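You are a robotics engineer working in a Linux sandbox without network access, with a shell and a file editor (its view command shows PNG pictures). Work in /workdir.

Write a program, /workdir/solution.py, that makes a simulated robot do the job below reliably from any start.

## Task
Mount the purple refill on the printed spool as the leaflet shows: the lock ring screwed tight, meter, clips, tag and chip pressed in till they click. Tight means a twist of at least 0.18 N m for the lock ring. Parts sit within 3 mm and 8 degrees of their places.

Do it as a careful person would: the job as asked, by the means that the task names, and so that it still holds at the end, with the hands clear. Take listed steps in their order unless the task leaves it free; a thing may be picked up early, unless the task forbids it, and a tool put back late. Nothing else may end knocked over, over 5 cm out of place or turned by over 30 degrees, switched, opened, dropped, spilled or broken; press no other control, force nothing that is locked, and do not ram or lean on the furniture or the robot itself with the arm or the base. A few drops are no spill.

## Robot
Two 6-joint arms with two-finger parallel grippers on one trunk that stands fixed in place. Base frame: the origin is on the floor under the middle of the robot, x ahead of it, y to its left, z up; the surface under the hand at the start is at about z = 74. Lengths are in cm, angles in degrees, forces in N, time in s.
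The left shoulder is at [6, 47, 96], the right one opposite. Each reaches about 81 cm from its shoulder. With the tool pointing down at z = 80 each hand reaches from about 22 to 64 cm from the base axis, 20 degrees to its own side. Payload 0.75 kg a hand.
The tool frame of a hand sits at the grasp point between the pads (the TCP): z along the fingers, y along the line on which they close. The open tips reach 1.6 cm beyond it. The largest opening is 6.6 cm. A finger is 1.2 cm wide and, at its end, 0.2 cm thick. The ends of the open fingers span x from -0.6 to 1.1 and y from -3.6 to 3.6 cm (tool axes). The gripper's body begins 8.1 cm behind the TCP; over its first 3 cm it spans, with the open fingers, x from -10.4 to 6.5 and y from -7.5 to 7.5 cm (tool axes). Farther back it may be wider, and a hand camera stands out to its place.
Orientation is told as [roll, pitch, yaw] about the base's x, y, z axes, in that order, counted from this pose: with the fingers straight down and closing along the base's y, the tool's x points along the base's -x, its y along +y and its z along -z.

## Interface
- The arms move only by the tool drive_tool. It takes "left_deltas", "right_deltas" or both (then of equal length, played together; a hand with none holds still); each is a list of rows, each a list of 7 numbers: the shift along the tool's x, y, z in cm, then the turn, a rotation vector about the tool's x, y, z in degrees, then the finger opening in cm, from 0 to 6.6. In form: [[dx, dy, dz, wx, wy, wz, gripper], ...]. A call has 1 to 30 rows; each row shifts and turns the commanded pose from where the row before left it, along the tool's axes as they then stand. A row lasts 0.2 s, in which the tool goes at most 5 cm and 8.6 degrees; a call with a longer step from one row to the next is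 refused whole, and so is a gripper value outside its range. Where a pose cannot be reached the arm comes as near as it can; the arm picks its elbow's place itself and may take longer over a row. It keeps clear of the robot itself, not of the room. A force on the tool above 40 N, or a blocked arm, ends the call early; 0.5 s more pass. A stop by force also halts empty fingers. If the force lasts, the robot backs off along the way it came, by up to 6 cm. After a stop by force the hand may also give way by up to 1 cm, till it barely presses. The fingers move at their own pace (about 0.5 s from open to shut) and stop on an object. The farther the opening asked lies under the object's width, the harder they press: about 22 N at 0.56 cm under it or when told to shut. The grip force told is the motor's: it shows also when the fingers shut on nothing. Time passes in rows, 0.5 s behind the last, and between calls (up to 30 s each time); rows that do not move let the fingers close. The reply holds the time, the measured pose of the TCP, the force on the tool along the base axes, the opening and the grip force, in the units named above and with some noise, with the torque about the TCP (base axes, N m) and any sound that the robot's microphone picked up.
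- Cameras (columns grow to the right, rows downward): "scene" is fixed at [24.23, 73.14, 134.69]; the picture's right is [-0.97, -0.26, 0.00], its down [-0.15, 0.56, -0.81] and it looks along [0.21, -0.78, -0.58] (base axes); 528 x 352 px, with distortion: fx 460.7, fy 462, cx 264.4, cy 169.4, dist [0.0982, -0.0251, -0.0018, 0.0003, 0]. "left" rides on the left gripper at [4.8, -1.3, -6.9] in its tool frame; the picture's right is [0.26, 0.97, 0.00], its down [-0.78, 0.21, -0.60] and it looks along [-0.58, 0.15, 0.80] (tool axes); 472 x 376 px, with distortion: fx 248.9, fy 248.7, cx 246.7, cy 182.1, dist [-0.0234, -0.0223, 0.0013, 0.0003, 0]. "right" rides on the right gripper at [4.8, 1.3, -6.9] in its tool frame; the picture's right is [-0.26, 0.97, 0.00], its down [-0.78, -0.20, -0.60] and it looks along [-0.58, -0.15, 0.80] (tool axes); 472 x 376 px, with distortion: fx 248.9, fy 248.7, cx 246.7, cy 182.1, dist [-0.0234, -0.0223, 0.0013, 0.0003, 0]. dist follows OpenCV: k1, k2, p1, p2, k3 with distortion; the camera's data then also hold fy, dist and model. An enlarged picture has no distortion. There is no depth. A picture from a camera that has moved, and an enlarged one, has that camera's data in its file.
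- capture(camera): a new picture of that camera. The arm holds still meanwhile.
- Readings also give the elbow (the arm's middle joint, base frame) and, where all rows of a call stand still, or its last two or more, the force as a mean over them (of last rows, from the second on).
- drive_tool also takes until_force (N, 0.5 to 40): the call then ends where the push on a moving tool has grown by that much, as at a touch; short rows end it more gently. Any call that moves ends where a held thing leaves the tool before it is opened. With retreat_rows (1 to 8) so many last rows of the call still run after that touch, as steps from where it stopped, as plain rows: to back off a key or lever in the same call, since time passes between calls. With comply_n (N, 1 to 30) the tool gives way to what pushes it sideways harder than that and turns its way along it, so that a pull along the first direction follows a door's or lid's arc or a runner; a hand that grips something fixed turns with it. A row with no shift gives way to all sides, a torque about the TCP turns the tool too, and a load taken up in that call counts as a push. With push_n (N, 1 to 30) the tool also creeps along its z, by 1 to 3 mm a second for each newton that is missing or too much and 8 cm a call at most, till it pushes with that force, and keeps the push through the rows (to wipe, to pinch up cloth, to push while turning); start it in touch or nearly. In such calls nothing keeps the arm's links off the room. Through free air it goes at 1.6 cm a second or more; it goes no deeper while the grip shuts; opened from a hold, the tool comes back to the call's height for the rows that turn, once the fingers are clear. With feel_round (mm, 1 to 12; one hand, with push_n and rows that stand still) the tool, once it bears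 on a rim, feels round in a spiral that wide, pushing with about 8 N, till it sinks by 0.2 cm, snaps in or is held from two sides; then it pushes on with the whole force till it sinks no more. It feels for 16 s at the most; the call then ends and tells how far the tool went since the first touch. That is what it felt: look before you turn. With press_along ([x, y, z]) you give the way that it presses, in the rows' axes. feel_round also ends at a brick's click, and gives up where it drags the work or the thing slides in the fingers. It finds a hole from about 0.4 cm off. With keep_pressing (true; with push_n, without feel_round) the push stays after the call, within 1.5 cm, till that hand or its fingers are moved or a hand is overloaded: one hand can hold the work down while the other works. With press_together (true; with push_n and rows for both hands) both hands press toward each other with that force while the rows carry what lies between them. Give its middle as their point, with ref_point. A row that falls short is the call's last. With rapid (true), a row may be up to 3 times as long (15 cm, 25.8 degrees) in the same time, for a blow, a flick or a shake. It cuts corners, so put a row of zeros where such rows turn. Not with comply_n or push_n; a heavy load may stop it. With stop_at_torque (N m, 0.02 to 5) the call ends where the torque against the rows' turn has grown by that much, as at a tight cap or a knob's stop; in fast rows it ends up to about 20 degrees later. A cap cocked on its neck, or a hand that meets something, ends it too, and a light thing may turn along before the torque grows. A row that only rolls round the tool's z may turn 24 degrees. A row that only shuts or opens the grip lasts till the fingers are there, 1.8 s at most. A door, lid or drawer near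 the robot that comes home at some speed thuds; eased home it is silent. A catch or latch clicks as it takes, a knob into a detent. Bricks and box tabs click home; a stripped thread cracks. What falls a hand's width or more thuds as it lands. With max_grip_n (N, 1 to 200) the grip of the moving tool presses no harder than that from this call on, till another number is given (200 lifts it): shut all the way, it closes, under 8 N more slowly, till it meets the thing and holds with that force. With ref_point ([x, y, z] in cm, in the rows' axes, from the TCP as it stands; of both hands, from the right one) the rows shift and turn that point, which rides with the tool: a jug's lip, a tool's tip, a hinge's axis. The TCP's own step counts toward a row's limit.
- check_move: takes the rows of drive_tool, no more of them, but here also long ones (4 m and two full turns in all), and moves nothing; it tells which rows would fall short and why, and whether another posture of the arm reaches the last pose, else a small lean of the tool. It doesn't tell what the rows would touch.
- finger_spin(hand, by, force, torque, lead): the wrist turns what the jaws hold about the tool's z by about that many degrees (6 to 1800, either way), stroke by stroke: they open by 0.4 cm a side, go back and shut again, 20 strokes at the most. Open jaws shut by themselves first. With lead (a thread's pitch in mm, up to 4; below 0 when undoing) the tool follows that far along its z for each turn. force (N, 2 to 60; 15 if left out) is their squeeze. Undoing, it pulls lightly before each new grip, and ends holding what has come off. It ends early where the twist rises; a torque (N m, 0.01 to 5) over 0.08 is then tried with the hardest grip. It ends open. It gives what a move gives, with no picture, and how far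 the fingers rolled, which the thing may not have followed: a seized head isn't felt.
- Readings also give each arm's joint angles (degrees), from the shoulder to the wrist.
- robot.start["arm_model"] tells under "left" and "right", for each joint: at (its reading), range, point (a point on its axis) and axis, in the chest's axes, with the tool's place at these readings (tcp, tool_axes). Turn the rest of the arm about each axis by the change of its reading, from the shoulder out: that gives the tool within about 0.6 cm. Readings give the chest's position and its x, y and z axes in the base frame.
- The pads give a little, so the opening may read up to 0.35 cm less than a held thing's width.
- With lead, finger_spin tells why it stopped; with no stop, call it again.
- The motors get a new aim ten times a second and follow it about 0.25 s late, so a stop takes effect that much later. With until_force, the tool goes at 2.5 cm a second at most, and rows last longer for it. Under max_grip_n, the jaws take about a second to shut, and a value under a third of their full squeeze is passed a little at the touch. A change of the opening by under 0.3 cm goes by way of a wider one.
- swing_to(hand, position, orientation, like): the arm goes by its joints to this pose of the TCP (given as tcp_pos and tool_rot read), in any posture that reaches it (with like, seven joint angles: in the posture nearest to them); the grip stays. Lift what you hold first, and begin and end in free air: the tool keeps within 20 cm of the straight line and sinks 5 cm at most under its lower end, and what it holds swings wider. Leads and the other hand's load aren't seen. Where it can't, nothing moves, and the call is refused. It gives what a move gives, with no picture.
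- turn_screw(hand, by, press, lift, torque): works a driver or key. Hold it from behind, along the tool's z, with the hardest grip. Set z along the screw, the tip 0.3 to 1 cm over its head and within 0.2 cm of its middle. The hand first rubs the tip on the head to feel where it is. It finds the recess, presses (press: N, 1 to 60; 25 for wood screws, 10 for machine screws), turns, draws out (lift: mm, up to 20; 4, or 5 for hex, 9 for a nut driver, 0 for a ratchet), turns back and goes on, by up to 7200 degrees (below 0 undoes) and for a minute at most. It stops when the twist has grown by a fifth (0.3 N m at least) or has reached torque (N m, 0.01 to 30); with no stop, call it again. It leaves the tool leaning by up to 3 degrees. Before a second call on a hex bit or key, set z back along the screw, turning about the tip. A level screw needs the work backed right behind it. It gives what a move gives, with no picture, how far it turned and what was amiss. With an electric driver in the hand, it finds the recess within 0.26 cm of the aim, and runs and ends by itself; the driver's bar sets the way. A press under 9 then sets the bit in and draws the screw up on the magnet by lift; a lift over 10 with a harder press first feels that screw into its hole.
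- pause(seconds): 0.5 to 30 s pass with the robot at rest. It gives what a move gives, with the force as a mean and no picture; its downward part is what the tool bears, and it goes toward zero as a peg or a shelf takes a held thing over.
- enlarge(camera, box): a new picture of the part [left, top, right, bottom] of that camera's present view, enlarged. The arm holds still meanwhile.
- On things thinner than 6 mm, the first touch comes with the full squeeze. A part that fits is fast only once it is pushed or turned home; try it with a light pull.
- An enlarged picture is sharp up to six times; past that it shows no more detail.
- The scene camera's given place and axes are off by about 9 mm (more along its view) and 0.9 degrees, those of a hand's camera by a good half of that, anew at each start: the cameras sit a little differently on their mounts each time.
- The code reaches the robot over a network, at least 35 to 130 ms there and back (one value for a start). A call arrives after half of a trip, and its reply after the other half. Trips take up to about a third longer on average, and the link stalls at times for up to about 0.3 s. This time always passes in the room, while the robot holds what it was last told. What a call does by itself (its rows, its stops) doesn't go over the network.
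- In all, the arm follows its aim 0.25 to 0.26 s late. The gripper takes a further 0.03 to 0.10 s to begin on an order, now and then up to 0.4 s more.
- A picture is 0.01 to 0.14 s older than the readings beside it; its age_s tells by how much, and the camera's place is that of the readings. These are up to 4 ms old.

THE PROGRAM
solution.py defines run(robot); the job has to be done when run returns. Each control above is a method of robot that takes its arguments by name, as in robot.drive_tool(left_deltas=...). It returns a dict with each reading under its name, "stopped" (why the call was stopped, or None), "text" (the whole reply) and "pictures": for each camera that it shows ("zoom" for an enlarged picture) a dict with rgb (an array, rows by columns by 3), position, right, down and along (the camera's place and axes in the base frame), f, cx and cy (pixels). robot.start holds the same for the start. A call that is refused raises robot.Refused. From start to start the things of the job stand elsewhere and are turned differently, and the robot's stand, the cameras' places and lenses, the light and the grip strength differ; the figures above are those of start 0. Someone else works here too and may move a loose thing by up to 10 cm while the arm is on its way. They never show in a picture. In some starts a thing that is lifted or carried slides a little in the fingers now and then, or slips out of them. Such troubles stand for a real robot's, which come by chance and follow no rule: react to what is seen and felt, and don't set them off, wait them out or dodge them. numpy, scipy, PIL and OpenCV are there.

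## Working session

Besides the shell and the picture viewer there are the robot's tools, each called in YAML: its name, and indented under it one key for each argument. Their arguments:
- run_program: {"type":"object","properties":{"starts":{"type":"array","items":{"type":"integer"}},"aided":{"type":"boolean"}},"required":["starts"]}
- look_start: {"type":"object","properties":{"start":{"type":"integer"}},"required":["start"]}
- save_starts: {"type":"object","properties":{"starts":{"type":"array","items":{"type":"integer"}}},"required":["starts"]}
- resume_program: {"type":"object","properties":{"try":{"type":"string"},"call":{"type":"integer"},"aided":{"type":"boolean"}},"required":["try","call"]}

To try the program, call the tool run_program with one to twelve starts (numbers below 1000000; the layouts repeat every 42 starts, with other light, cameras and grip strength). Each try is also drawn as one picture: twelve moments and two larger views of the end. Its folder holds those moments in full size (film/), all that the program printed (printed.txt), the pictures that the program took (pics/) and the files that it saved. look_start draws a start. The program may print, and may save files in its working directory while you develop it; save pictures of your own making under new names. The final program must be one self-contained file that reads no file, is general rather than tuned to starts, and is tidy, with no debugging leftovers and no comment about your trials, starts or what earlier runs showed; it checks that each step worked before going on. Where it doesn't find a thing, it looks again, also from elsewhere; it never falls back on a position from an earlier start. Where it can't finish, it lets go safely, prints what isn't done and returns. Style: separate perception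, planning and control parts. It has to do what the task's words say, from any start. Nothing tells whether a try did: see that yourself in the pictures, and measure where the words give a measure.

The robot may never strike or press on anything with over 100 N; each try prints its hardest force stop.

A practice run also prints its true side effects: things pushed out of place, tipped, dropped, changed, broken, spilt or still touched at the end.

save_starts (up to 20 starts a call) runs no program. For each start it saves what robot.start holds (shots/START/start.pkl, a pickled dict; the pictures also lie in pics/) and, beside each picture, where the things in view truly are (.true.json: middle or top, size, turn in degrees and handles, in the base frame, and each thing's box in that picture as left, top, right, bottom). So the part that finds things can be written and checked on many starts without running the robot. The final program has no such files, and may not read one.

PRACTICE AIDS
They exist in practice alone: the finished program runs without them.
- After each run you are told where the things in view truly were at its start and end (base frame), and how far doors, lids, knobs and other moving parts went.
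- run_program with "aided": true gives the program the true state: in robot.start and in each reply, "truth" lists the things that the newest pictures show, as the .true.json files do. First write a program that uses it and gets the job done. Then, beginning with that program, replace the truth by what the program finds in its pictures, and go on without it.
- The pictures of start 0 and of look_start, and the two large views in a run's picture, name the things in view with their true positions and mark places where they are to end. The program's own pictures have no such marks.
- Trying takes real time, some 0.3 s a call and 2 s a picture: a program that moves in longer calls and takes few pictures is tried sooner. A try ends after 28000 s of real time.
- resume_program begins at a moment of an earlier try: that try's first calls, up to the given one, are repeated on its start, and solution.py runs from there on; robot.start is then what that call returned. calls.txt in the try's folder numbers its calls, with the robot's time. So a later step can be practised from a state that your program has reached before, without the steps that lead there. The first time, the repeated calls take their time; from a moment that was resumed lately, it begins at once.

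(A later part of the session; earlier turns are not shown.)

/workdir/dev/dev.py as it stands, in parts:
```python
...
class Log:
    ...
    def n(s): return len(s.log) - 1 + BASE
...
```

run_program:
  starts: [0,2,3,4,5,6,7,8,10,11,12,13]
  aided: true

```text
start 0: the program ran to its end; ended at 814 s after 791 calls; force stops 0; side effects: none; picture: runs/025_start0/film.png
truly, at the start (base frame, cm): spool hub middle [52.0, 6.0, 77.5], turned -90.0 degrees; refill coil middle [52.8, 22.8, 76.1], turned 47.0 degrees; spool flange middle [50.2, -13.6, 74.6], turned -157.0 degrees; desiccant pod middle [63.0, -0.3, 76.8], turned 153.0 degrees; lock ring middle [38.2, 6.9, 74.6], turned -112.0 degrees; humidity meter middle [36.6, 26.2, 74.8], turned -157.0 degrees; filament clip middle [32.0, -0.4, 74.6], turned 127.0 degrees; filament clip middle [34.5, -18.6, 74.6], turned -35.0 degrees; material tag middle [33.1, 14.5, 74.6], turned -82.0 degrees; colour chip middle [62.6, -6.4, 74.6], turned -146.0 degrees; blue pulley middle [47.0, 38.0, 74.8], turned 90.0 degrees
truly, at the end (base frame, cm): spool hub middle [37.3, 25.8, 77.5], turned -167.0 degrees; refill coil middle [37.2, 25.8, 76.5], turned -32.0 degrees; spool flange middle [37.3, 25.8, 79.2], turned -167.0 degrees; desiccant pod middle [37.1, 25.7, 77.2], turned 163.0 degrees; lock ring middle [37.3, 25.8, 80.4], turned -158.0 degrees; humidity meter middle [37.3, 25.8, 81.2], turned -167.0 degrees; filament clip middle [31.1, 24.3, 79.7], turned -167.0 degrees; filament clip middle [43.4, 27.2, 79.7], turned 14.0 degrees; material tag middle [36.2, 30.2, 79.6], turned -166.0 degrees; colour chip middle [38.3, 21.3, 79.6], turned -167.0 degrees; brown mailer right inner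 wall middle [42.3, 47.9, 74.1], turned to -0.0 degrees (shut 90.0, open 0.0); blue pulley middle [47.0, 38.0, 74.8], turned 90.0 degrees; brown mailer right front ear middle [34.2, 55.8, 74.1], turned to -0.0 degrees (shut 90.0, open 0.0); brown mailer right wall top middle [42.3, 51.2, 74.1], turned to -0.0 degrees (shut 90.0, open 0.0); brown mailer right outer wall middle [42.3, 54.6, 74.1], turned to -0.0 degrees (shut 90.0, open 0.0); brown mailer front wall middle [34.1, 66.5, 74.1], turned to 0.0 degrees (shut 90.0, open 0.0)
truly, parts that move: brown mailer right inner wall turns from 90 (shut) to 0 (open) degrees: -0 at the start, -0 to -0 on the way, -0 at the end; brown mailer right wall top turns from 90 (shut) to 0 (open) degrees: -0 at the start, -0 to -0 on the way, -0 at the end; brown mailer right outer wall turns from 90 (shut) to 0 (open) degrees: -0 at the start, -0 to -0 on the way, -0 at the end; brown mailer right lid wing turns from 90 (shut) to 0 (open) degrees: 0 at the start, 0 to 0 on the way, 0 at the end; brown mailer right front ear turns from 90 (shut) to 0 (open) degrees: -0 at the start, -0 to -0 on the way, -0 at the end; brown mailer front wall turns from 90 (shut) to 0 (open) degrees: 0 at the start, 0 to 0 on the way, 0 at the end; brown mailer right back ear turns from 90 (shut) to 0 (open) degrees: 0 at the start, 0 to 0 on the way, 0 at the end
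#445 Trouble with the pod: the pod slipped out of the fingers.
#791 The refill is mounted.
t=814 calls=791

start 2: the program ran to its end; ended at 424 s after 388 calls; force stops 0; side effects: none; picture: runs/025_start2/film.png
truly, at the start (base frame, cm): spool hub middle [39.0, 1.2, 77.5], turned -90.0 degrees; refill coil middle [47.7, 21.0, 76.1], turned 34.0 degrees; spool flange middle [47.2, -16.8, 74.6], turned 4.0 degrees; desiccant pod middle [32.9, -17.7, 76.8], turned -81.0 degrees; lock ring middle [24.0, -6.0, 74.6], turned -111.0 degrees; humidity meter middle [27.1, 12.8, 74.8], turned 82.0 degrees; filament clip middle [27.3, 19.8, 74.6], turned 164.0 degrees; filament clip middle [32.5, 21.8, 74.6], turned 42.0 degrees; material tag middle [24.5, -20.2, 74.6], turned -111.0 degrees; colour chip middle [55.1, -4.9, 74.6], turned 128.0 degrees; blue pulley middle [37.0, 33.0, 74.8], turned 90.0 degrees; folded blue t-shirt middle [55.0, -44.8, 77.1], turned -89.0 degrees; leaflet middle [71.5, 0.4, 87.3], turned -78.0 degrees; folded blue t-shirt middle [55.8, -44.3, 75.0], turned -91.0 degrees; brown mailer right inner wall middle [32.3, 42.9, 74.1], turned to -0.0 degrees (shut 90.0, open 0.0)
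truly, at the end (base frame, cm): spool hub middle [36.2, 4.6, 77.5], turned -94.0 degrees; refill coil middle [36.2, 4.7, 76.5], turned -29.0 degrees; spool flange middle [36.2, 4.6, 79.2], turned -98.0 degrees; desiccant pod middle [32.9, -17.7, 76.8], turned -81.0 degrees; lock ring middle [24.0, -6.0, 74.6], turned -111.0 degrees; humidity meter middle [27.1, 12.8, 74.8], turned 82.0 degrees; filament clip middle [27.3, 19.8, 74.6], turned 164.0 degrees; filament clip middle [32.5, 21.8, 74.6], turned 42.0 degrees; material tag middle [24.5, -20.2, 74.6], turned -111.0 degrees; colour chip middle [55.1, -4.9, 74.6], turned 128.0 degrees; brown mailer right inner wall middle [32.3, 42.9, 74.1], turned to -0.0 degrees (shut 90.0, open 0.0); blue pulley middle [37.0, 33.0, 74.8], turned 90.0 degrees; brown mailer right wall top middle [32.3, 46.2, 74.1], turned to -0.0 degrees (shut 90.0, open 0.0); brown mailer right outer wall middle [32.3, 49.6, 74.1], turned to -0.0 degrees (shut 90.0, open 0.0); brown mailer right front ear middle [24.2, 50.8, 74.1], turned to -0.0 degrees (shut 90.0, open 0.0); brown mailer right back ear middle [40.3, 50.8, 74.1], turned to 0.0 degrees (shut 90.0, open 0.0)
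truly, parts that move: brown mailer right inner wall turns from 90 (shut) to 0 (open) degrees: -0 at the start, -0 to -0 on the way, -0 at the end; brown mailer right wall top turns from 90 (shut) to 0 (open) degrees: -0 at the start, -0 to -0 on the way, -0 at the end; brown mailer right outer wall turns from 90 (shut) to 0 (open) degrees: -0 at the start, -0 to -0 on the way, -0 at the end; brown mailer right back ear turns from 90 (shut) to 0 (open) degrees: 0 at the start, 0 to 0 on the way, 0 at the end; brown mailer right front ear turns from 90 (shut) to 0 (open) degrees: -0 at the start, -0 to -0 on the way, -0 at the end; brown mailer right lid wing turns from 90 (shut) to 0 (open) degrees: 0 at the start, 0 to 0 on the way, 0 at the end
#195 Trouble with the flange: the hand did not get where it was sent.
#289 Trouble with the lock ring: there is no way to look at the lock ring.
#315 Trouble with the lock ring: there is no way to look at the lock ring.
#330 Trouble with the lock ring: there is no way to look at the lock ring.
#356 Trouble with the lock ring: there is no way to look at the lock ring.
#371 Trouble with the lock ring: there is no way to look at the lock ring.
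#387 Trouble with the lock ring: there is no way to look at the lock ring.
#388 Not done: the lock ring, screwing the lock ring tight, the pod, the meter, the clip, the clip, the tag, the chip.
t=424 calls=388

start 3: the program ran to its end; ended at 678 s after 666 calls; force stops 0; side effects: none; picture: runs/025_start3/film.png
truly, at the start (base frame, cm): spool hub middle [57.6, 7.6, 77.5], turned 172.0 degrees; refill coil middle [59.0, 30.2, 76.1], turned 7.0 degrees; spool flange middle [55.8, -10.6, 74.6], turned 180.0 degrees; desiccant pod middle [32.3, 19.3, 76.8], turned -102.0 degrees; lock ring middle [35.2, -2.7, 74.6], turned -85.0 degrees; humidity meter middle [38.8, 18.5, 74.8], turned -4.0 degrees; filament clip middle [41.0, -7.7, 74.6], turned 141.0 degrees; filament clip middle [45.8, 2.2, 74.6], turned 174.0 degrees; material tag middle [44.5, 18.0, 74.6], turned -105.0 degrees; colour chip middle [37.7, 4.3, 74.6], turned 108.0 degrees; blue pulley middle [47.0, 43.0, 74.8], turned 90.0 degrees; brown mailer right inner wall middle [42.3, 52.9, 74.1], turned to -0.0 degrees (shut 90.0, open 0.0)
truly, at the end (base frame, cm): spool hub middle [41.2, 30.6, 77.5], turned 75.0 degrees; refill coil middle [41.2, 30.6, 76.5], turned -21.0 degrees; spool flange middle [41.2, 30.6, 79.2], turned 75.0 degrees; desiccant pod middle [41.3, 30.7, 77.2], turned -102.0 degrees; lock ring middle [41.2, 30.6, 80.4], turned -128.0 degrees; humidity meter middle [41.2, 30.6, 81.2], turned 75.0 degrees; filament clip middle [39.6, 24.5, 79.7], turned 75.0 degrees; filament clip middle [42.9, 36.7, 79.7], turned -106.0 degrees; material tag middle [45.7, 29.4, 79.6], turned -105.0 degrees; colour chip middle [36.8, 31.8, 79.6], turned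 165.0 degrees; brown mailer right inner wall middle [42.3, 52.9, 74.1], turned to -0.0 degrees (shut 90.0, open 0.0); brown mailer right wall top middle [42.3, 56.2, 74.1], turned to -0.0 degrees (shut 90.0, open 0.0); brown mailer right front ear middle [34.2, 60.8, 74.1], turned to -0.0 degrees (shut 90.0, open 0.0); brown mailer right outer wall middle [42.3, 59.6, 74.1], turned to -0.0 degrees (shut 90.0, open 0.0); brown mailer front wall middle [34.1, 71.5, 74.1], turned to 0.0 degrees (shut 90.0, open 0.0); brown mailer middle [42.3, 71.5, 74.1], turned -90.0 degrees
truly, parts that move: brown mailer right inner wall turns from 90 (shut) to 0 (open) degrees: -0 at the start, -0 to -0 on the way, -0 at the end; brown mailer right wall top turns from 90 (shut) to 0 (open) degrees: -0 at the start, -0 to -0 on the way, -0 at the end; brown mailer right outer wall turns from 90 (shut) to 0 (open) degrees: -0 at the start, -0 to -0 on the way, -0 at the end; brown mailer right front ear turns from 90 (shut) to 0 (open) degrees: -0 at the start, -0 to -0 on the way, -0 at the end; brown mailer right lid wing turns from 90 (shut) to 0 (open) degrees: 0 at the start, 0 to 0 on the way, 0 at the end; brown mailer right back ear turns from 90 (shut) to 0 (open) degrees: 0 at the start, 0 to 0 on the way, 0 at the end; brown mailer front wall turns from 90 (shut) to 0 (open) degrees: 0 at the start, 0 to 0 on the way, 0 at the end
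#666 The refill is mounted.
t=678 calls=666

start 4: the program ran to its end; ended at 890 s after 829 calls; force stops 0; side effects: none; picture: runs/025_start4/film.png
truly, at the start (base frame, cm): spool hub middle [52.5, 16.9, 77.5], turned -90.0 degrees; refill coil middle [51.1, 33.9, 76.1], turned -160.0 degrees; spool flange middle [57.6, -0.8, 74.6], turned -107.0 degrees; desiccant pod middle [38.3, 33.5, 76.8], turned -91.0 degrees; lock ring middle [33.2, 6.5, 74.6], turned -92.0 degrees; humidity meter middle [63.5, 33.2, 74.8], turned 172.0 degrees; filament clip middle [40.7, 3.3, 74.6], turned -19.0 degrees; filament clip middle [45.7, -8.3, 74.6], turned -63.0 degrees; material tag middle [42.2, 14.6, 74.6], turned -136.0 degrees; colour chip middle [42.2, 22.8, 74.6], turned 136.0 degrees; blue pulley middle [47.0, 48.0, 74.8], turned 90.0 degrees; brown mailer right inner wall middle [42.3, 57.9, 74.1], turned to -0.0 degrees (shut 90.0, open 0.0); brown mailer right wall top middle [42.3, 61.2, 74.1], turned to -0.0 degrees (shut 90.0, open 0.0); folded blue t-shirt middle [65.0, -29.8, 77.1], turned -89.0 degrees
truly, at the end (base frame, cm): spool hub middle [36.0, 23.7, 77.5], turned -136.0 degrees; refill coil middle [36.0, 23.8, 76.5], turned 140.0 degrees; spool flange middle [36.0, 23.7, 79.2], turned -136.0 degrees; desiccant pod middle [36.1, 23.8, 77.2], turned -106.0 degrees; lock ring middle [36.0, 23.7, 80.4], turned -129.0 degrees; humidity meter middle [36.0, 23.7, 81.2], turned -132.0 degrees; filament clip middle [30.1, 21.2, 79.7], turned 24.0 degrees; filament clip middle [45.7, -8.3, 74.6], turned -63.0 degrees; material tag middle [42.2, 14.6, 74.6], turned -136.0 degrees; colour chip middle [42.0, 9.3, 74.6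], turned 179.0 degrees; blue pulley middle [47.0, 48.0, 74.8], turned 90.0 degrees; brown mailer right inner wall middle [42.3, 57.9, 74.1], turned to -0.0 degrees (shut 90.0, open 0.0); brown mailer right wall top middle [42.3, 61.2, 74.1], turned to -0.0 degrees (shut 90.0, open 0.0); brown mailer right front ear middle [34.2, 65.8, 74.1], turned to -0.0 degrees (shut 90.0, open 0.0); brown mailer right outer wall middle [42.3, 64.6, 74.1], turned to -0.0 degrees (shut 90.0, open 0.0); brown mailer right back ear middle [50.3, 65.8, 74.1], turned to 0.0 degrees (shut 90.0, open 0.0)
truly, parts that move: brown mailer right inner wall turns from 90 (shut) to 0 (open) degrees: -0 at the start, -0 to -0 on the way, -0 at the end; brown mailer right wall top turns from 90 (shut) to 0 (open) degrees: -0 at the start, -0 to -0 on the way, -0 at the end; brown mailer right back ear turns from 90 (shut) to 0 (open) degrees: 0 at the start, 0 to 0 on the way, 0 at the end; brown mailer right outer wall turns from 90 (shut) to 0 (open) degrees: -0 at the start, -0 to -0 on the way, -0 at the end; brown mailer right front ear turns from 90 (shut) to 0 (open) degrees: -0 at the start, -0 to -0 on the way, -0 at the end; brown mailer right lid wing turns from 90 (shut) to 0 (open) degrees: 0 at the start, 0 to 0 on the way, 0 at the end
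#565 Trouble with the clip: the clip does not go on.
#620 Trouble with the clip: found no clip.
#670 Trouble with the clip: found no clip.
#723 Trouble with the clip: found no clip.
#775 Trouble with the clip: found no clip.
#828 Trouble with the clip: found no clip.
#829 Not done: the clip, the clip, the tag, the chip.
t=890 calls=829

start 5: the program ran to its end; ended at 780 s after 728 calls; force stops 0; side effects: none; picture: runs/025_start5/film.png
truly, at the start (base frame, cm): spool hub middle [50.8, 7.5, 77.5], turned 57.0 degrees; refill coil middle [52.6, 26.2, 76.1], turned -100.0 degrees; spool flange middle [47.7, -14.3, 74.6], turned 33.0 degrees; desiccant pod middle [28.0, -14.2, 76.8], turned 107.0 degrees; lock ring middle [32.9, -2.3, 74.6], turned -91.0 degrees; humidity meter middle [34.7, 29.3, 74.8], turned -51.0 degrees; filament clip middle [25.9, -9.1, 74.6], turned 3.0 degrees; filament clip middle [31.1, 19.2, 74.6], turned 51.0 degrees; material tag middle [32.3, -8.5, 74.6], turned 32.0 degrees; colour chip middle [30.1, 15.4, 74.6], turned -81.0 degrees; blue pulley middle [42.0, 38.0, 74.8], turned 90.0 degrees; brown mailer right inner wall middle [37.3, 47.9, 74.1], turned to -0.0 degrees (shut 90.0, open 0.0); folded blue t-shirt middle [60.0, -39.8, 77.1], turned -89.0 degrees; folded blue t-shirt middle [60.8, -39.3, 75.0], turned -91.0 degrees; brown mailer right wall top middle [37.3, 51.2, 74.1], turned to -0.0 degrees (shut 90.0, open 0.0); leaflet middle [76.4, 4.2, 87.3], turned -80.0 degrees
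truly, at the end (base frame, cm): spool hub middle [40.6, 16.8, 77.5], turned 43.0 degrees; refill coil middle [40.7, 16.8, 76.5], turned -159.0 degrees; spool flange middle [40.6, 16.8, 79.2], turned 43.0 degrees; lock ring middle [40.6, 16.8, 80.4], turned -101.0 degrees; humidity meter middle [40.6, 16.8, 81.2], turned 42.0 degrees; filament clip middle [36.0, 12.5, 79.7], turned 42.0 degrees; filament clip middle [45.3, 21.0, 79.7], turned 42.0 degrees; material tag middle [43.8, 13.4, 79.6], turned 43.0 degrees; colour chip middle [37.5, 20.1, 79.6], turned -46.0 degrees; blue pulley middle [42.0, 38.0, 74.8], turned 90.0 degrees; brown mailer right inner wall middle [37.3, 47.9, 74.1], turned to -0.0 degrees (shut 90.0, open 0.0); brown mailer right wall top middle [37.3, 51.2, 74.1], turned to -0.0 degrees (shut 90.0, open 0.0); brown mailer right front ear middle [29.2, 55.8, 74.1], turned to -0.0 degrees (shut 90.0, open 0.0); brown mailer right outer wall middle [37.3, 54.6, 74.1], turned to -0.0 degrees (shut 90.0, open 0.0); brown mailer right back ear middle [45.4, 55.8, 74.1], turned to 0.0 degrees (shut 90.0, open 0.0); brown mailer front wall middle [29.1, 66.5, 74.1], turned to 0.0 degrees (shut 90.0, open 0.0)
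truly, parts that move: brown mailer right inner wall turns from 90 (shut) to 0 (open) degrees: -0 at the start, -0 to -0 on the way, -0 at the end; brown mailer right wall top turns from 90 (shut) to 0 (open) degrees: -0 at the start, -0 to -0 on the way, -0 at the end; brown mailer right back ear turns from 90 (shut) to 0 (open) degrees: 0 at the start, 0 to 0 on the way, 0 at the end; brown mailer right lid wing turns from 90 (shut) to 0 (open) degrees: 0 at the start, 0 to 0 on the way, 0 at the end; brown mailer right outer wall turns from 90 (shut) to 0 (open) degrees: -0 at the start, -0 to -0 on the way, -0 at the end; brown mailer right front ear turns from 90 (shut) to 0 (open) degrees: -0 at the start, -0 to -0 on the way, -0 at the end; brown mailer front wall turns from 90 (shut) to 0 (open) degrees: 0 at the start, 0 to 0 on the way, 0 at the end
#548 Trouble with the clip: the clip is not where it was.
#728 The refill is mounted.
t=780 calls=728

start 6: the program ran to its end; ended at 536 s after 534 calls; force stops 0; side effects: none; picture: runs/025_start6/film.png
truly, at the start (base frame, cm): spool hub middle [51.4, 11.8, 77.5], turned -84.0 degrees; refill coil middle [48.7, 30.4, 76.1], turned 139.0 degrees; spool flange middle [49.5, -8.9, 74.6], turned -134.0 degrees; desiccant pod middle [31.0, 19.7, 76.8], turned 84.0 degrees; lock ring middle [30.4, 12.6, 74.6], turned -99.0 degrees; humidity meter middle [29.8, 33.8, 74.8], turned -127.0 degrees; filament clip middle [39.8, 5.7, 74.6], turned 156.0 degrees; filament clip middle [25.8, 19.7, 74.6], turned 156.0 degrees; material tag middle [32.6, 2.2, 74.6], turned -30.0 degrees; colour chip middle [32.2, -11.8, 74.6], turned -14.0 degrees; blue pulley middle [42.0, 43.0,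 74.8], turned 90.0 degrees; folded blue t-shirt middle [60.0, -34.8, 77.1], turned -89.0 degrees
truly, at the end (base frame, cm): spool hub middle [43.6, 16.7, 77.5], turned -91.0 degrees; refill coil middle [43.6, 16.7, 76.5], turned 124.0 degrees; spool flange middle [43.5, 16.7, 79.2], turned -91.0 degrees; desiccant pod middle [31.0, 19.7, 76.8], turned 84.0 degrees; lock ring middle [43.9, 16.4, 81.2], turned -77.0 degrees; humidity meter middle [29.8, 33.8, 74.8], turned -127.0 degrees; filament clip middle [39.8, 5.7, 74.6], turned 156.0 degrees; filament clip middle [25.8, 19.7, 74.6], turned 156.0 degrees; material tag middle [32.6, 2.2, 74.6], turned -30.0 degrees; colour chip middle [32.2, -11.8, 74.6], turned -14.0 degrees; blue pulley middle [42.0, 43.0, 74.8], turned 90.0 degrees; brown mailer right inner wall middle [37.3, 52.9, 74.1], turned to -0.0 degrees (shut 90.0, open 0.0); brown mailer right wall top middle [37.3, 56.2, 74.1], turned to -0.0 degrees (shut 90.0, open 0.0); brown mailer right front ear middle [29.2, 60.8, 74.1], turned to -0.0 degrees (shut 90.0, open 0.0); brown mailer right outer wall middle [37.3, 59.6, 74.1], turned to -0.0 degrees (shut 90.0, open 0.0); brown mailer right back ear middle [45.4, 60.8, 74.1], turned to 0.0 degrees (shut 90.0, open 0.0)
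truly, parts that move: brown mailer right inner wall turns from 90 (shut) to 0 (open) degrees: -0 at the start, -0 to -0 on the way, -0 at the end; brown mailer right wall top turns from 90 (shut) to 0 (open) degrees: -0 at the start, -0 to -0 on the way, -0 at the end; brown mailer right back ear turns from 90 (shut) to 0 (open) degrees: 0 at the start, 0 to 0 on the way, 0 at the end; brown mailer right outer wall turns from 90 (shut) to 0 (open) degrees: -0 at the start, -0 to -0 on the way, -0 at the end; brown mailer right front ear turns from 90 (shut) to 0 (open) degrees: -0 at the start, -0 to -0 on the way, -0 at the end; brown mailer right lid wing turns from 90 (shut) to 0 (open) degrees: 0 at the start, 0 to 0 on the way, 0 at the end
#265 Trouble with the lock ring: the lock ring is not on its seat.
#318 Trouble with the lock ring: found no lock ring.
#371 Trouble with the lock ring: found no lock ring.
#425 Trouble with the lock ring: found no lock ring.
#478 Trouble with the lock ring: found no lock ring.
#533 Trouble with the lock ring: found no lock ring.
#534 Not done: the lock ring, screwing the lock ring tight, the pod, the meter, the clip, the clip, the tag, the chip.
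t=536 calls=534

start 7: the program ran to its end; ended at 1435 s after 1308 calls; force stops 0; side effects: none; picture: runs/025_start7/film.png
truly, at the start (base frame, cm): spool hub middle [55.3, 0.1, 77.5], turned -81.0 degrees; refill coil middle [56.9, 19.0, 76.1], turned 120.0 degrees; spool flange middle [58.9, -19.2, 74.6], turned -127.0 degrees; desiccant pod middle [44.3, 17.9, 76.8], turned -2.0 degrees; lock ring middle [39.7, -1.7, 74.6], turned -96.0 degrees; humidity meter middle [37.3, 17.0, 74.8], turned 130.0 degrees; filament clip middle [42.9, -23.3, 74.6], turned -80.0 degrees; filament clip middle [40.8, 10.1, 74.6], turned 47.0 degrees; material tag middle [46.4, -19.4, 74.6], turned 81.0 degrees; colour chip middle [39.0, -14.7, 74.6], turned 52.0 degrees; folded blue t-shirt middle [70.0, -44.8, 77.1], turned -89.0 degrees; blue pulley middle [52.0, 33.0, 74.8], turned 90.0 degrees; folded blue t-shirt middle [70.8, -44.3, 75.0], turned -91.0 degrees; brown mailer right inner wall middle [47.3, 42.9, 74.1], turned to -0.0 degrees (shut 90.0, open 0.0)
truly, at the end (base frame, cm): spool hub middle [40.5, -14.6, 77.5], turned 9.0 degrees; refill coil middle [40.5, -14.7, 76.5], turned -65.0 degrees; spool flange middle [40.5, -14.6, 79.2], turned 6.0 degrees; desiccant pod middle [40.5, -14.6, 77.2], turned -56.0 degrees; lock ring middle [40.5, -14.6, 80.4], turned -173.0 degrees; humidity meter middle [40.5, -14.6, 81.2], turned -174.0 degrees; filament clip middle [46.8, -14.0, 79.7], turned -174.0 degrees; filament clip middle [34.2, -15.2, 79.7], turned 7.0 degrees; material tag middle [40.9, -19.1, 79.7], turned -174.0 degrees; colour chip middle [40.0, -10.0, 79.6], turned 95.0 degrees; brown mailer right front ear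 middle [39.2, 50.8, 74.1], turned to -0.0 degrees (shut 90.0, open 0.0); brown mailer right inner wall middle [47.3, 42.9, 74.1], turned to -0.0 degrees (shut 90.0, open 0.0); brown mailer right wall top middle [47.3, 46.2, 74.1], turned to -0.0 degrees (shut 90.0, open 0.0); brown mailer right outer wall middle [47.3, 49.6, 74.1], turned to -0.0 degrees (shut 90.0, open 0.0); blue pulley middle [52.0, 33.0, 74.8], turned 90.0 degrees; brown mailer front wall middle [39.1, 61.5, 74.1], turned to 0.0 degrees (shut 90.0, open 0.0)
truly, parts that move: brown mailer right inner wall turns from 90 (shut) to 0 (open) degrees: -0 at the start, -0 to -0 on the way, -0 at the end; brown mailer right wall top turns from 90 (shut) to 0 (open) degrees: -0 at the start, -0 to -0 on the way, -0 at the end; brown mailer right outer wall turns from 90 (shut) to 0 (open) degrees: -0 at the start, -0 to -0 on the way, -0 at the end; brown mailer right front ear turns from 90 (shut) to 0 (open) degrees: -0 at the start, -0 to -0 on the way, -0 at the end; brown mailer right back ear turns from 90 (shut) to 0 (open) degrees: 0 at the start, 0 to 0 on the way, 0 at the end; brown mailer front wall turns from 90 (shut) to 0 (open) degrees: 0 at the start, 0 to 0 on the way, 0 at the end; brown mailer right lid wing turns from 90 (shut) to 0 (open) degrees: 0 at the start, 0 to 0 on the way, 0 at the end
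#321 Trouble with the flange: the flange does not go on.
#438 Trouble with the flange: the flange does not go on.
#507 Trouble with the flange: the flange slipped out of the fingers.
#602 Trouble with the flange: the flange does not go on.
#683 Trouble with the flange: the flange slipped out of the fingers.
#944 Trouble with screwing the lock ring tight: the lock ring is not on its seat.
#1308 The refill is mounted.
t=1435 calls=1308

start 8: the program ran to its end; ended at 1074 s after 803 calls; force stops 0; side effects: none; picture: runs/025_start8/film.png
truly, at the start (base frame, cm): spool hub middle [48.7, -3.1, 77.5], turned 90.0 degrees; refill coil middle [57.2, 17.1, 76.1], turned -82.0 degrees; spool flange middle [57.9, -19.8, 74.6], turned 97.0 degrees; desiccant pod middle [42.4, 24.6, 76.8], turned -114.0 degrees; lock ring middle [34.4, -12.0, 74.6], turned -91.0 degrees; humidity meter middle [40.9, 14.4, 74.8], turned -47.0 degrees; filament clip middle [33.9, -5.9, 74.6], turned -61.0 degrees; filament clip middle [34.9, 16.7, 74.6], turned 61.0 degrees; material tag middle [33.8, -1.1, 74.6], turned 18.0 degrees; colour chip middle [45.1, -15.9, 74.6], turned 48.0 degrees; blue pulley middle [47.0, 33.0, 74.8], turned 90.0 degrees; folded blue t-shirt middle [65.0, -44.8, 77.1], turned -89.0 degrees; folded blue t-shirt middle [65.8, -44.3, 75.0], turned -91.0 degrees; brown mailer right inner wall middle [42.3, 42.9, 74.1], turned to -0.0 degrees (shut 90.0, open 0.0)
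truly, at the end (base frame, cm): spool hub middle [35.0, -0.1, 77.5], turned 75.0 degrees; refill coil middle [35.0, 0.0, 76.5], turned -64.0 degrees; spool flange middle [52.1, -10.4, 74.6], turned 70.0 degrees; desiccant pod middle [42.4, 24.6, 76.8], turned -114.0 degrees; lock ring middle [34.4, -12.0, 74.6], turned -91.0 degrees; humidity meter middle [40.9, 14.4, 74.8], turned -47.0 degrees; filament clip middle [33.3, -7.8, 74.6], turned -99.0 degrees; filament clip middle [34.9, 16.7, 74.6], turned 61.0 degrees; material tag middle [46.6, 19.7, 74.6], turned 120.0 degrees; colour chip middle [45.1, -15.9, 74.6], turned 48.0 degrees; brown mailer right front ear middle [34.2, 50.8, 74.1], turned to -0.0 degrees (shut 90.0, open 0.0); brown mailer right inner wall middle [42.3, 42.9, 74.1], turned to -0.0 degrees (shut 90.0, open 0.0); brown mailer right wall top middle [42.3, 46.2, 74.1], turned to -0.0 degrees (shut 90.0, open 0.0); brown mailer right outer wall middle [42.3, 49.6, 74.1], turned to -0.0 degrees (shut 90.0, open 0.0); blue pulley middle [47.0, 33.0, 74.8], turned 90.0 degrees; brown mailer front wall middle [34.1, 61.5, 74.1], turned to 0.0 degrees (shut 90.0, open 0.0)
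truly, parts that move: brown mailer right inner wall turns from 90 (shut) to 0 (open) degrees: -0 at the start, -0 to -0 on the way, -0 at the end; brown mailer right wall top turns from 90 (shut) to 0 (open) degrees: -0 at the start, -0 to -0 on the way, -0 at the end; brown mailer right outer wall turns from 90 (shut) to 0 (open) degrees: -0 at the start, -0 to -0 on the way, -0 at the end; brown mailer right front ear turns from 90 (shut) to 0 (open) degrees: -0 at the start, -0 to -0 on the way, -0 at the end; brown mailer right back ear turns from 90 (shut) to 0 (open) degrees: 0 at the start, 0 to 0 on the way, 0 at the end; brown mailer front wall turns from 90 (shut) to 0 (open) degrees: 0 at the start, 0 to 0 on the way, 0 at the end
#279 Trouble with the flange: the flange does not go on.
#349 Trouble with the flange: the hub is not where it was.
#460 Trouble with the flange: the flange does not go on.
#569 Trouble with the flange: the flange does not go on.
#674 Trouble with the flange: the flange does not go on.
#788 Trouble with the flange: the flange does not go on.
#803 Not done: the flange, the lock ring, screwing the lock ring tight, the pod, the meter, the clip, the clip, the tag, the chip.
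t=1074 calls=803

start 10: the program ran to its end; ended at 821 s after 794 calls; force stops 0; side effects: none; picture: runs/025_start10/film.png
truly, at the start (base frame, cm): spool hub middle [47.5, 12.7, 77.5], turned 135.0 degrees; refill coil middle [49.6, 30.9, 76.1], turned 83.0 degrees; spool flange middle [51.6, -6.2, 74.6], turned 94.0 degrees; desiccant pod middle [32.2, 15.9, 76.8], turned 23.0 degrees; lock ring middle [26.9, 2.3, 74.6], turned -94.0 degrees; humidity meter middle [28.2, 37.0, 74.8], turned -142.0 degrees; filament clip middle [31.2, -3.8, 74.6], turned 89.0 degrees; filament clip middle [34.7, -8.0, 74.6], turned 135.0 degrees; material tag middle [38.4, -13.7, 74.6], turned 54.0 degrees; colour chip middle [33.4, 2.0, 74.6], turned 120.0 degrees; blue pulley middle [42.0, 43.0, 74.8], turned 90.0 degrees; folded blue t-shirt middle [60.0, -34.8, 77.1], turned -89.0 degrees; folded blue t-shirt middle [60.8, -34.3, 75.0], turned -91.0 degrees; leaflet middle [72.7, 10.6, 87.3], turned -83.0 degrees
truly, at the end (base frame, cm): spool hub middle [46.4, 13.2, 77.5], turned 77.0 degrees; refill coil middle [46.3, 13.2, 76.5], turned -36.0 degrees; spool flange middle [46.5, 13.2, 79.2], turned 76.0 degrees; desiccant pod middle [46.6, 13.2, 77.2], turned 4.0 degrees; lock ring middle [46.4, 13.2, 80.4], turned -41.0 degrees; humidity meter middle [46.4, 13.2, 81.2], turned 76.0 degrees; filament clip middle [48.0, 19.3, 79.7], turned 76.0 degrees; filament clip middle [44.9, 7.1, 79.7], turned 74.0 degrees; material tag middle [50.9, 12.1, 79.6], turned 77.0 degrees; colour chip middle [42.0, 14.3, 79.7], turned 166.0 degrees; blue pulley middle [42.0, 43.0, 74.8], turned 90.0 degrees; brown mailer right inner wall middle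 [37.3, 52.9, 74.1], turned to -0.0 degrees (shut 90.0, open 0.0); brown mailer right wall top middle [37.3, 56.2, 74.1], turned to -0.0 degrees (shut 90.0, open 0.0); brown mailer right front ear middle [29.2, 60.8, 74.1], turned to -0.0 degrees (shut 90.0, open 0.0); brown mailer right outer wall middle [37.3, 59.6, 74.1], turned to -0.0 degrees (shut 90.0, open 0.0); brown mailer right back ear middle [45.4, 60.8, 74.1], turned to 0.0 degrees (shut 90.0, open 0.0)
truly, parts that move: brown mailer right inner wall turns from 90 (shut) to 0 (open) degrees: -0 at the start, -0 to -0 on the way, -0 at the end; brown mailer right wall top turns from 90 (shut) to 0 (open) degrees: -0 at the start, -0 to -0 on the way, -0 at the end; brown mailer right back ear turns from 90 (shut) to 0 (open) degrees: 0 at the start, 0 to 0 on the way, 0 at the end; brown mailer right outer wall turns from 90 (shut) to 0 (open) degrees: -0 at the start, -0 to -0 on the way, -0 at the end; brown mailer right lid wing turns from 90 (shut) to 0 (open) degrees: 0 at the start, 0 to 0 on the way, 0 at the end; brown mailer right front ear turns from 90 (shut) to 0 (open) degrees: -0 at the start, -0 to -0 on the way, -0 at the end
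#185 Trouble with the flange: the flange slipped out of the fingers.
#328 Trouble with the lock ring: the lock ring is not where it was.
#794 The refill is mounted.
t=821 calls=794

start 11: the program ran to its end; ended at 978 s after 964 calls; force stops 0; side effects: none; picture: runs/025_start11/film.png
truly, at the start (base frame, cm): spool hub middle [51.4, 16.4, 77.5], turned -68.0 degrees; refill coil middle [47.1, 35.8, 76.1], turned 155.0 degrees; spool flange middle [45.4, -2.5, 74.6], turned 5.0 degrees; desiccant pod middle [33.7, 29.3, 76.8], turned -56.0 degrees; lock ring middle [32.3, 8.4, 74.6], turned -111.0 degrees; humidity meter middle [33.5, 18.3, 74.8], turned -12.0 degrees; filament clip middle [25.7, 12.4, 74.6], turned 147.0 degrees; filament clip middle [27.0, -0.4, 74.6], turned -107.0 degrees; material tag middle [32.2, 1.5, 74.6], turned 39.0 degrees; colour chip middle [34.6, -3.7, 74.6], turned -60.0 degrees; blue pulley middle [42.0, 48.0, 74.8], turned 90.0 degrees; folded blue t-shirt middle [60.0, -29.8, 77.1], turned -89.0 degrees; folded blue t-shirt middle [60.8, -29.3, 75.0], turned -91.0 degrees
truly, at the end (base frame, cm): spool hub middle [45.1, 20.9, 77.5], turned -101.0 degrees; refill coil middle [45.1, 20.8, 76.5], turned 68.0 degrees; spool flange middle [45.1, 20.9, 79.2], turned -98.0 degrees; desiccant pod middle [45.0, 20.8, 77.2], turned -79.0 degrees; lock ring middle [45.1, 20.9, 80.4], turned -121.0 degrees; humidity meter middle [45.1, 20.9, 81.2], turned -98.0 degrees; filament clip middle [44.2, 14.6, 79.7], turned 82.0 degrees; filament clip middle [45.9, 27.1, 79.7], turned -98.0 degrees; material tag middle [40.5, 21.5, 79.7], turned 82.0 degrees; colour chip middle [56.8, 25.4, 74.7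], turned -39.0 degrees; blue pulley middle [42.0, 48.0, 74.8], turned 90.0 degrees; brown mailer right inner wall middle [37.3, 57.9, 74.1], turned to -0.0 degrees (shut 90.0, open 0.0); brown mailer right wall top middle [37.3, 61.2, 74.1], turned to -0.0 degrees (shut 90.0, open 0.0); brown mailer right front ear middle [29.2, 65.8, 74.1], turned to -0.0 degrees (shut 90.0, open 0.0); brown mailer right outer wall middle [37.3, 64.6, 74.1], turned to -0.0 degrees (shut 90.0, open 0.0); folded blue t-shirt middle [60.0, -29.8, 77.1], turned -89.0 degrees
truly, parts that move: brown mailer right inner wall turns from 90 (shut) to 0 (open) degrees: -0 at the start, -0 to -0 on the way, -0 at the end; brown mailer right wall top turns from 90 (shut) to 0 (open) degrees: -0 at the start, -0 to -0 on the way, -0 at the end; brown mailer right outer wall turns from 90 (shut) to 0 (open) degrees: -0 at the start, -0 to -0 on the way, -0 at the end; brown mailer right back ear turns from 90 (shut) to 0 (open) degrees: 0 at the start, 0 to 0 on the way, 0 at the end; brown mailer right front ear turns from 90 (shut) to 0 (open) degrees: -0 at the start, -0 to -0 on the way, -0 at the end; brown mailer right lid wing turns from 90 (shut) to 0 (open) degrees: 0 at the start, 0 to 0 on the way, 0 at the end
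#623 Trouble with the chip: the chip does not go on.
#691 Trouble with the chip: found no chip.
#760 Trouble with the chip: found no chip.
#823 Trouble with the chip: found no chip.
#888 Trouble with the chip: found no chip.
#963 Trouble with the chip: found no chip.
#964 Not done: the chip.
t=978 calls=964

start 12: the program ran to its end; ended at 325 s after 269 calls; force stops 0; side effects: none; picture: runs/025_start12/film.png
truly, at the start (base frame, cm): spool hub middle [51.7, 5.7, 77.5], turned -4.0 degrees; refill coil middle [48.8, 21.9, 76.1], turned -96.0 degrees; spool flange middle [35.7, -25.1, 74.6], turned 85.0 degrees; desiccant pod middle [30.0, 4.2, 76.8], turned -7.0 degrees; lock ring middle [38.5, 1.1, 74.6], turned -119.0 degrees; humidity meter middle [37.6, 19.9, 74.8], turned -42.0 degrees; filament clip middle [53.6, -22.6, 74.6], turned 106.0 degrees; filament clip middle [28.2, 28.7, 74.6], turned -4.0 degrees; material tag middle [38.0, 8.9, 74.6], turned -63.0 degrees; colour chip middle [33.7, -14.2, 74.6], turned 50.0 degrees; blue pulley middle [42.0, 33.0, 74.8], turned 90.0 degrees; brown mailer right inner wall middle [37.3, 42.9, 74.1], turned to -0.0 degrees (shut 90.0, open 0.0); folded blue t-shirt middle [60.0, -44.8, 77.1], turned -89.0 degrees; folded blue t-shirt middle [60.8, -44.3, 75.0], turned -91.0 degrees; brown mailer right wall top middle [37.3, 46.2, 74.1], turned to -0.0 degrees (shut 90.0, open 0.0)
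truly, at the end (base frame, cm): spool hub middle [51.7, 5.7, 77.5], turned -4.0 degrees; refill coil middle [48.8, 21.9, 76.1], turned -96.0 degrees; spool flange middle [35.7, -25.1, 74.6], turned 85.0 degrees; desiccant pod middle [30.0, 4.2, 76.8], turned -7.0 degrees; lock ring middle [38.5, 1.1, 74.6], turned -119.0 degrees; humidity meter middle [37.6, 19.9, 74.8], turned -42.0 degrees; filament clip middle [53.6, -22.6, 74.6], turned 106.0 degrees; filament clip middle [28.2, 28.7, 74.6], turned -4.0 degrees; material tag middle [38.0, 8.9, 74.6], turned -63.0 degrees; colour chip middle [33.7, -14.2, 74.6], turned 50.0 degrees; brown mailer right inner wall middle [37.3, 42.9, 74.1], turned to -0.0 degrees (shut 90.0, open 0.0); brown mailer right wall top middle [37.3, 46.2, 74.1], turned to -0.0 degrees (shut 90.0, open 0.0); brown mailer right front ear middle [29.2, 50.8, 74.1], turned to -0.0 degrees (shut 90.0, open 0.0); blue pulley middle [42.0, 33.0, 74.8], turned 90.0 degrees; brown mailer right outer wall middle [37.3, 49.6, 74.1], turned to -0.0 degrees (shut 90.0, open 0.0); brown mailer right back ear middle [45.3, 50.8, 74.1], turned to 0.0 degrees (shut 90.0, open 0.0)
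truly, parts that move: brown mailer right inner wall turns from 90 (shut) to 0 (open) degrees: -0 at the start, -0 to -0 on the way, -0 at the end; brown mailer right wall top turns from 90 (shut) to 0 (open) degrees: -0 at the start, -0 to -0 on the way, -0 at the end; brown mailer right outer wall turns from 90 (shut) to 0 (open) degrees: -0 at the start, -0 to -0 on the way, -0 at the end; brown mailer right back ear turns from 90 (shut) to 0 (open) degrees: 0 at the start, 0 to 0 on the way, 0 at the end; brown mailer right lid wing turns from 90 (shut) to 0 (open) degrees: 0 at the start, 0 to 0 on the way, 0 at the end; brown mailer right front ear turns from 90 (shut) to 0 (open) degrees: -0 at the start, -0 to -0 on the way, -0 at the end
#43 Trouble with the calibration: found no flange.
#88 Trouble with the calibration: found no flange.
#131 Trouble with the calibration: found no flange.
#176 Trouble with the calibration: found no flange.
#224 Trouble with the calibration: found no flange.
#268 Trouble with the calibration: found no flange.
#269 Not done: the calibration, the hub, the coil, the flange, the lock ring, screwing the lock ring tight, the pod, the meter, the clip, the clip, the tag, the chip.
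t=325 calls=269

start 13: the program ran to its end; ended at 648 s after 619 calls; force stops 0; side effects: none; picture: runs/025_start13/film.png
truly, at the start (base frame, cm): spool hub middle [52.1, 22.8, 77.5], turned -90.0 degrees; refill coil middle [53.7, 39.3, 76.1], turned -26.0 degrees; spool flange middle [46.8, 4.1, 74.6], turned -75.0 degrees; desiccant pod middle [30.3, 39.7, 76.8], turned 52.0 degrees; lock ring middle [31.0, 9.0, 74.6], turned -71.0 degrees; humidity meter middle [32.7, 47.9, 74.8], turned -128.0 degrees; filament clip middle [26.0, 33.2, 74.6], turned 82.0 degrees; filament clip middle [29.8, 18.6, 74.6], turned 170.0 degrees; material tag middle [30.3, 1.8, 74.6], turned -23.0 degrees; colour chip middle [42.3, 18.6, 74.6], turned 50.0 degrees; blue pulley middle [42.0, 53.0, 74.8], turned 90.0 degrees; brown mailer right inner wall middle [37.3, 62.9, 74.1], turned to -0.0 degrees (shut 90.0, open 0.0)
truly, at the end (base frame, cm): spool hub middle [50.1, 22.5, 77.5], turned -135.0 degrees; refill coil middle [50.1, 22.5, 76.5], turned -69.0 degrees; spool flange middle [50.1, 22.5, 79.2], turned -135.0 degrees; desiccant pod middle [50.0, 22.6, 77.2], turned 22.0 degrees; lock ring middle [50.1, 22.5, 80.4], turned -154.0 degrees; humidity meter middle [50.1, 22.5, 81.2], turned -135.0 degrees; filament clip middle [54.5, 26.9, 79.7], turned 45.0 degrees; filament clip middle [45.6, 18.0, 79.7], turned -135.0 degrees; material tag middle [46.8, 25.7, 79.6], turned 46.0 degrees; colour chip middle [53.3, 19.2, 79.6], turned -45.0 degrees; blue pulley middle [42.0, 53.0, 74.8], turned 90.0 degrees; brown mailer right inner wall middle [37.3, 62.9, 74.1], turned to -0.0 degrees (shut 90.0, open 0.0); brown mailer right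 wall top middle [37.3, 66.2, 74.1], turned to -0.0 degrees (shut 90.0, open 0.0); folded blue t-shirt middle [60.0, -24.8, 77.1], turned -89.0 degrees; brown mailer right front ear middle [29.2, 70.8, 74.1], turned to -0.0 degrees (shut 90.0, open 0.0); brown mailer right outer wall middle [37.3, 69.6, 74.1], turned to -0.0 degrees (shut 90.0, open 0.0)
truly, parts that move: brown mailer right inner wall turns from 90 (shut) to 0 (open) degrees: -0 at the start, -0 to -0 on the way, -0 at the end; brown mailer right wall top turns from 90 (shut) to 0 (open) degrees: -0 at the start, -0 to -0 on the way, -0 at the end; brown mailer right outer wall turns from 90 (shut) to 0 (open) degrees: -0 at the start, -0 to -0 on the way, -0 at the end; brown mailer right back ear turns from 90 (shut) to 0 (open) degrees: 0 at the start, 0 to 0 on the way, 0 at the end; brown mailer right front ear turns from 90 (shut) to 0 (open) degrees: -0 at the start, -0 to -0 on the way, -0 at the end; brown mailer right lid wing turns from 90 (shut) to 0 (open) degrees: 0 at the start, 0 to 0 on the way, 0 at the end
#175 Trouble with the lock ring: the lock ring is not where it was.
#619 The refill is mounted.
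t=648 calls=619
```

```bash
cd /workdir
cat > dev/n.sh <<'E'
#!/bin/bash
# n.sh run from to [grep -v pattern]
awk -v a=$2 -v b=$3 '{n=substr($1,2)+0} n>=a && n<=b' /workdir/runs/$1/notes.txt | grep -vE "${4:-^$}" | sed 's/  */ /g; s/\[ /[/g' | cut -c1-${W:-150}
E
chmod +x dev/n.sh; grep STEP runs/025_start8/notes.txt | head; dev/n.sh 025_start8 185 290 identify
```

```text
#0 STEP the calibration t=0
#66 STEP the hub t=90
#154 STEP the coil t=185
#202 STEP the flange t=238
#788 STEP clearing the hands t=1055
#187 descend [-0.06 0. 0.89 0.02 0.58 -0.25]
#188 check_hold coil s0.70 c0.53 (36.79 4.01 83.06 y29.6 l0.8) [0. -0. -0. -0. 0.03 -0. ] T[-0.18 0.12 -0.04 y0 tilt1] open 3.22
#189 follow hub s0.59 c0.17 (36.81 3.98 73.91 y89.8 l0.2) [-0.05 -0.04 -0. 0.01 0.01 -0. ] T[-0.28 0.18 -0.09 y-0 tilt0]
#192 descend [-0.03 0. -0.09 -0.14 -0.04 0.02]
#194 lower [6.35 6.2 ] -> 5.90 [-0.14 0.15 0.35 0.17 -0.16] F[-2.6 3.6 -2.8]
#197 lower [5.2 4.5 3.8] -> 3.87 [0. 0. -0.31 -0.28 0.12] F[0.7 -0.6 -0.9]
#201 locate hub s0.76 c0.40 (36.82 3.98 74.02 y97.2 l0.3) T[-0.27 0.19 0.02 y7 tilt0]
#202 check_seat coil s0.72 c0.69 (36.76 4.03 74.18 y37.2 l0.7) [-0.06 0.05 -0.19 0.33 0.54 -0. ] T[-0.22 0.22 -0.22 y0 tilt0]
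#202 PRINT Done: the coil.
#202 STEP the flange t=238
#205 take flange right final=True w=5.75 from (57.50 -19.50 76.07 y51.9 l18.0) to (36.72 3.85 80.76 y52.2 l17.7) t=241
#208 locate flange s0.80 c1.00 (57.73 -19.51 73.77 y96.8 l0.1) T[-0.16 0.29 -0.23 y-0 tilt0]
#211 locate flange s0.73 c0.82 (57.85 -19.49 73.79 y96.8 l0.2) T[-0.05 0.31 -0.21 y-0 tilt0]
#216 descend [0.03 -0.04 -0.07 0.13 0.14 -0.09]
#217 grab opening 5.60/5.75
#218 check_hold flange s0.73 c0.71 (57.87 -19.58 73.79 y97.1 l0.2) [-0.03 -0.05 -0. -0.13 -0.02 0.27] T[-0.03 0.32 -0.21 y0 tilt0] open 5.60
#220 check_hold flange s0.76 c0.71 (57.64 -19.58 74.89 y97.1 l1.0) [-0. -0. 0. -0.04 0.02 0.02] T[-0.05 0.32 -0.21 y0 tilt1] open 5.60
#225 locate hub s0.92 c0.05 (36.83 3.98 73.84 y108.2 l0.0) T[-0.27 0.18 -0.16 y18 tilt0]
#227 check_hold flange s0.66 c0.71 (37.12 3.93 83.07 y107.8 l1.2) [0. -0. -0. -0.01 -0. -0.01] T[-0.19 0.24 -0.03 y1 tilt1] open 5.60
#228 follow hub s0.46 c0.10 (36.85 3.93 73.83 y108.2 l0.0) [0.02 -0.06 -0. 0.01 0. -0. ] T[-0.25 0.13 -0.17 y18 tilt0]
#231 descend [0.03 0.02 0.04 -0.42 -0. -0.01]
#232 check_hold flange s0.75 c0.71 (36.88 3.92 82.17 y108.2 l0.4) [0. -0. 0. 0.03 0.05 -0.02] T[-0.12 0.23 -0.13 y0 tilt0] open 5.60
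#233 follow hub s0.33 c0.13 (36.93 3.91 73.84 y108.2 l0.0) [0.08 -0.01 0.01 0. 0.02 0. ] T[-0.17 0.11 -0.16 y18 tilt0]
#237 descend [-0.01 -0.07 -0.35 0.23 -0.07 -0.02]
#239 lower [2.1 1.95] -> 2.26 [0.15 0.2 0.49 -0.21 -0.03] F[-3.6 -5.8 5. ]
#240 !! drive_tool ['the right tool went since the first touch: [0.02, -0.05, -0.02]']
#242 check_hold flange s0.70 c0.70 (36.32 3.64 81.08 y108.5 l1.9) [-0. -0.01 0. -0.34 0.21 0.02] T[-0.17 0.26 0.08 y1 tilt2] open 5.60
#243 follow hub s0.29 c0.07 (36.82 3.90 73.83 y108.2 l0.0) [-0.02 -0.02 -0. 0.01 -0.01 0.02] T[-0.18 0.30 -0.17 y22 tilt0]
#247 descend [-0.15 -0.11 -0.42 -0.37 -0.15 0.09]
#248 check_hold flange s0.72 c0.71 (36.70 3.81 81.71 y108.3 l0.4) [-0. 0. 0. -0.04 -0.03 0.01] T[-0.20 0.21 -0.19 y0 tilt1] open 5.60
#249 follow hub s0.15 c0.15 (36.84 3.99 73.84 y108.1 l0.0) [-0. 0.06 0. -0.01 0. -0.06] T[-0.16 0.39 -0.16 y22 tilt0]
#256 descend [-0.13 -0.07 -0.23 0.19 0.79 -0.15]
#258 lower [2.1 1.95] -> 2.25 [0.07 0.09 0.07 -0.33 -0.1 ] F[-1.2 -1. 8. ]
#259 lower [1.55 0.85 0.15 -0.1 ] -> 2.25 [0.12 0.22 0.65 -0.31 0.18] F[-1.2 -2.5 10.6]
#261 check_hold flange s0.70 c0.70 (36.59 3.74 80.87 y108.5 l1.4) [-0. -0.01 0. -0.39 0.29 0.01] T[-0.20 0.25 -0.03 y1 tilt1] open 5.60
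#262 follow hub s0.21 c0.12 (36.85 3.91 73.83 y108.2 l0.0) [0. -0.01 -0. 0. 0. 0. ] T[-0.15 0.31 -0.17 y23 tilt0]
#266 descend [0.11 -0.01 0.15 -0.09 -0.25 -0.1 ]
#267 check_hold flange s0.66 c0.71 (36.97 3.91 82.29 y108.1 l0.3) [-0. 0. -0. -0.05 -0.03 -0. ] T[-0.14 0.21 -0.11 y0 tilt0] open 5.60
#268 follow hub s0.24 c0.12 (36.78 3.87 73.82 y108.2 l0.0) [-0.07 -0.06 -0.01 0.01 -0.01 -0. ] T[-0.22 0.27 -0.18 y23 tilt0]
#274 descend [-0.08 0.06 -0.24 0.07 0.14 0.13]
#276 lower [2.1 1.95] -> 2.44 [0.08 0.3 0.61 -0.35 0.14] F[-0.8 -0.5 7.4]
#277 !! drive_tool ['the right tool went since the first touch: [0.21, 0.03, -0.23]']
#278 lower [1.5 0.8 -0.1] -> 2.20 [0.33 0.3 0.49 -0.82 0.28] F[0.2 0.8 11. ]
#279 PRINT Trouble with the flange: the flange does not go on.
#279 put_down (50.00 -7.00 73.84 y108.3 l0.0)
#285 check_hold flange s0.77 c0.71 (49.85 -6.99 75.36 y108.3 l2.7) [-0.02 -0.02 0.01 -1.86 1.16 -0.02] T[-0.14 0.34 0.26 y0 tilt3] open 5.60
#290 descend [-0.03 -0.01 0.07 0.55 0.1 0.27]
```

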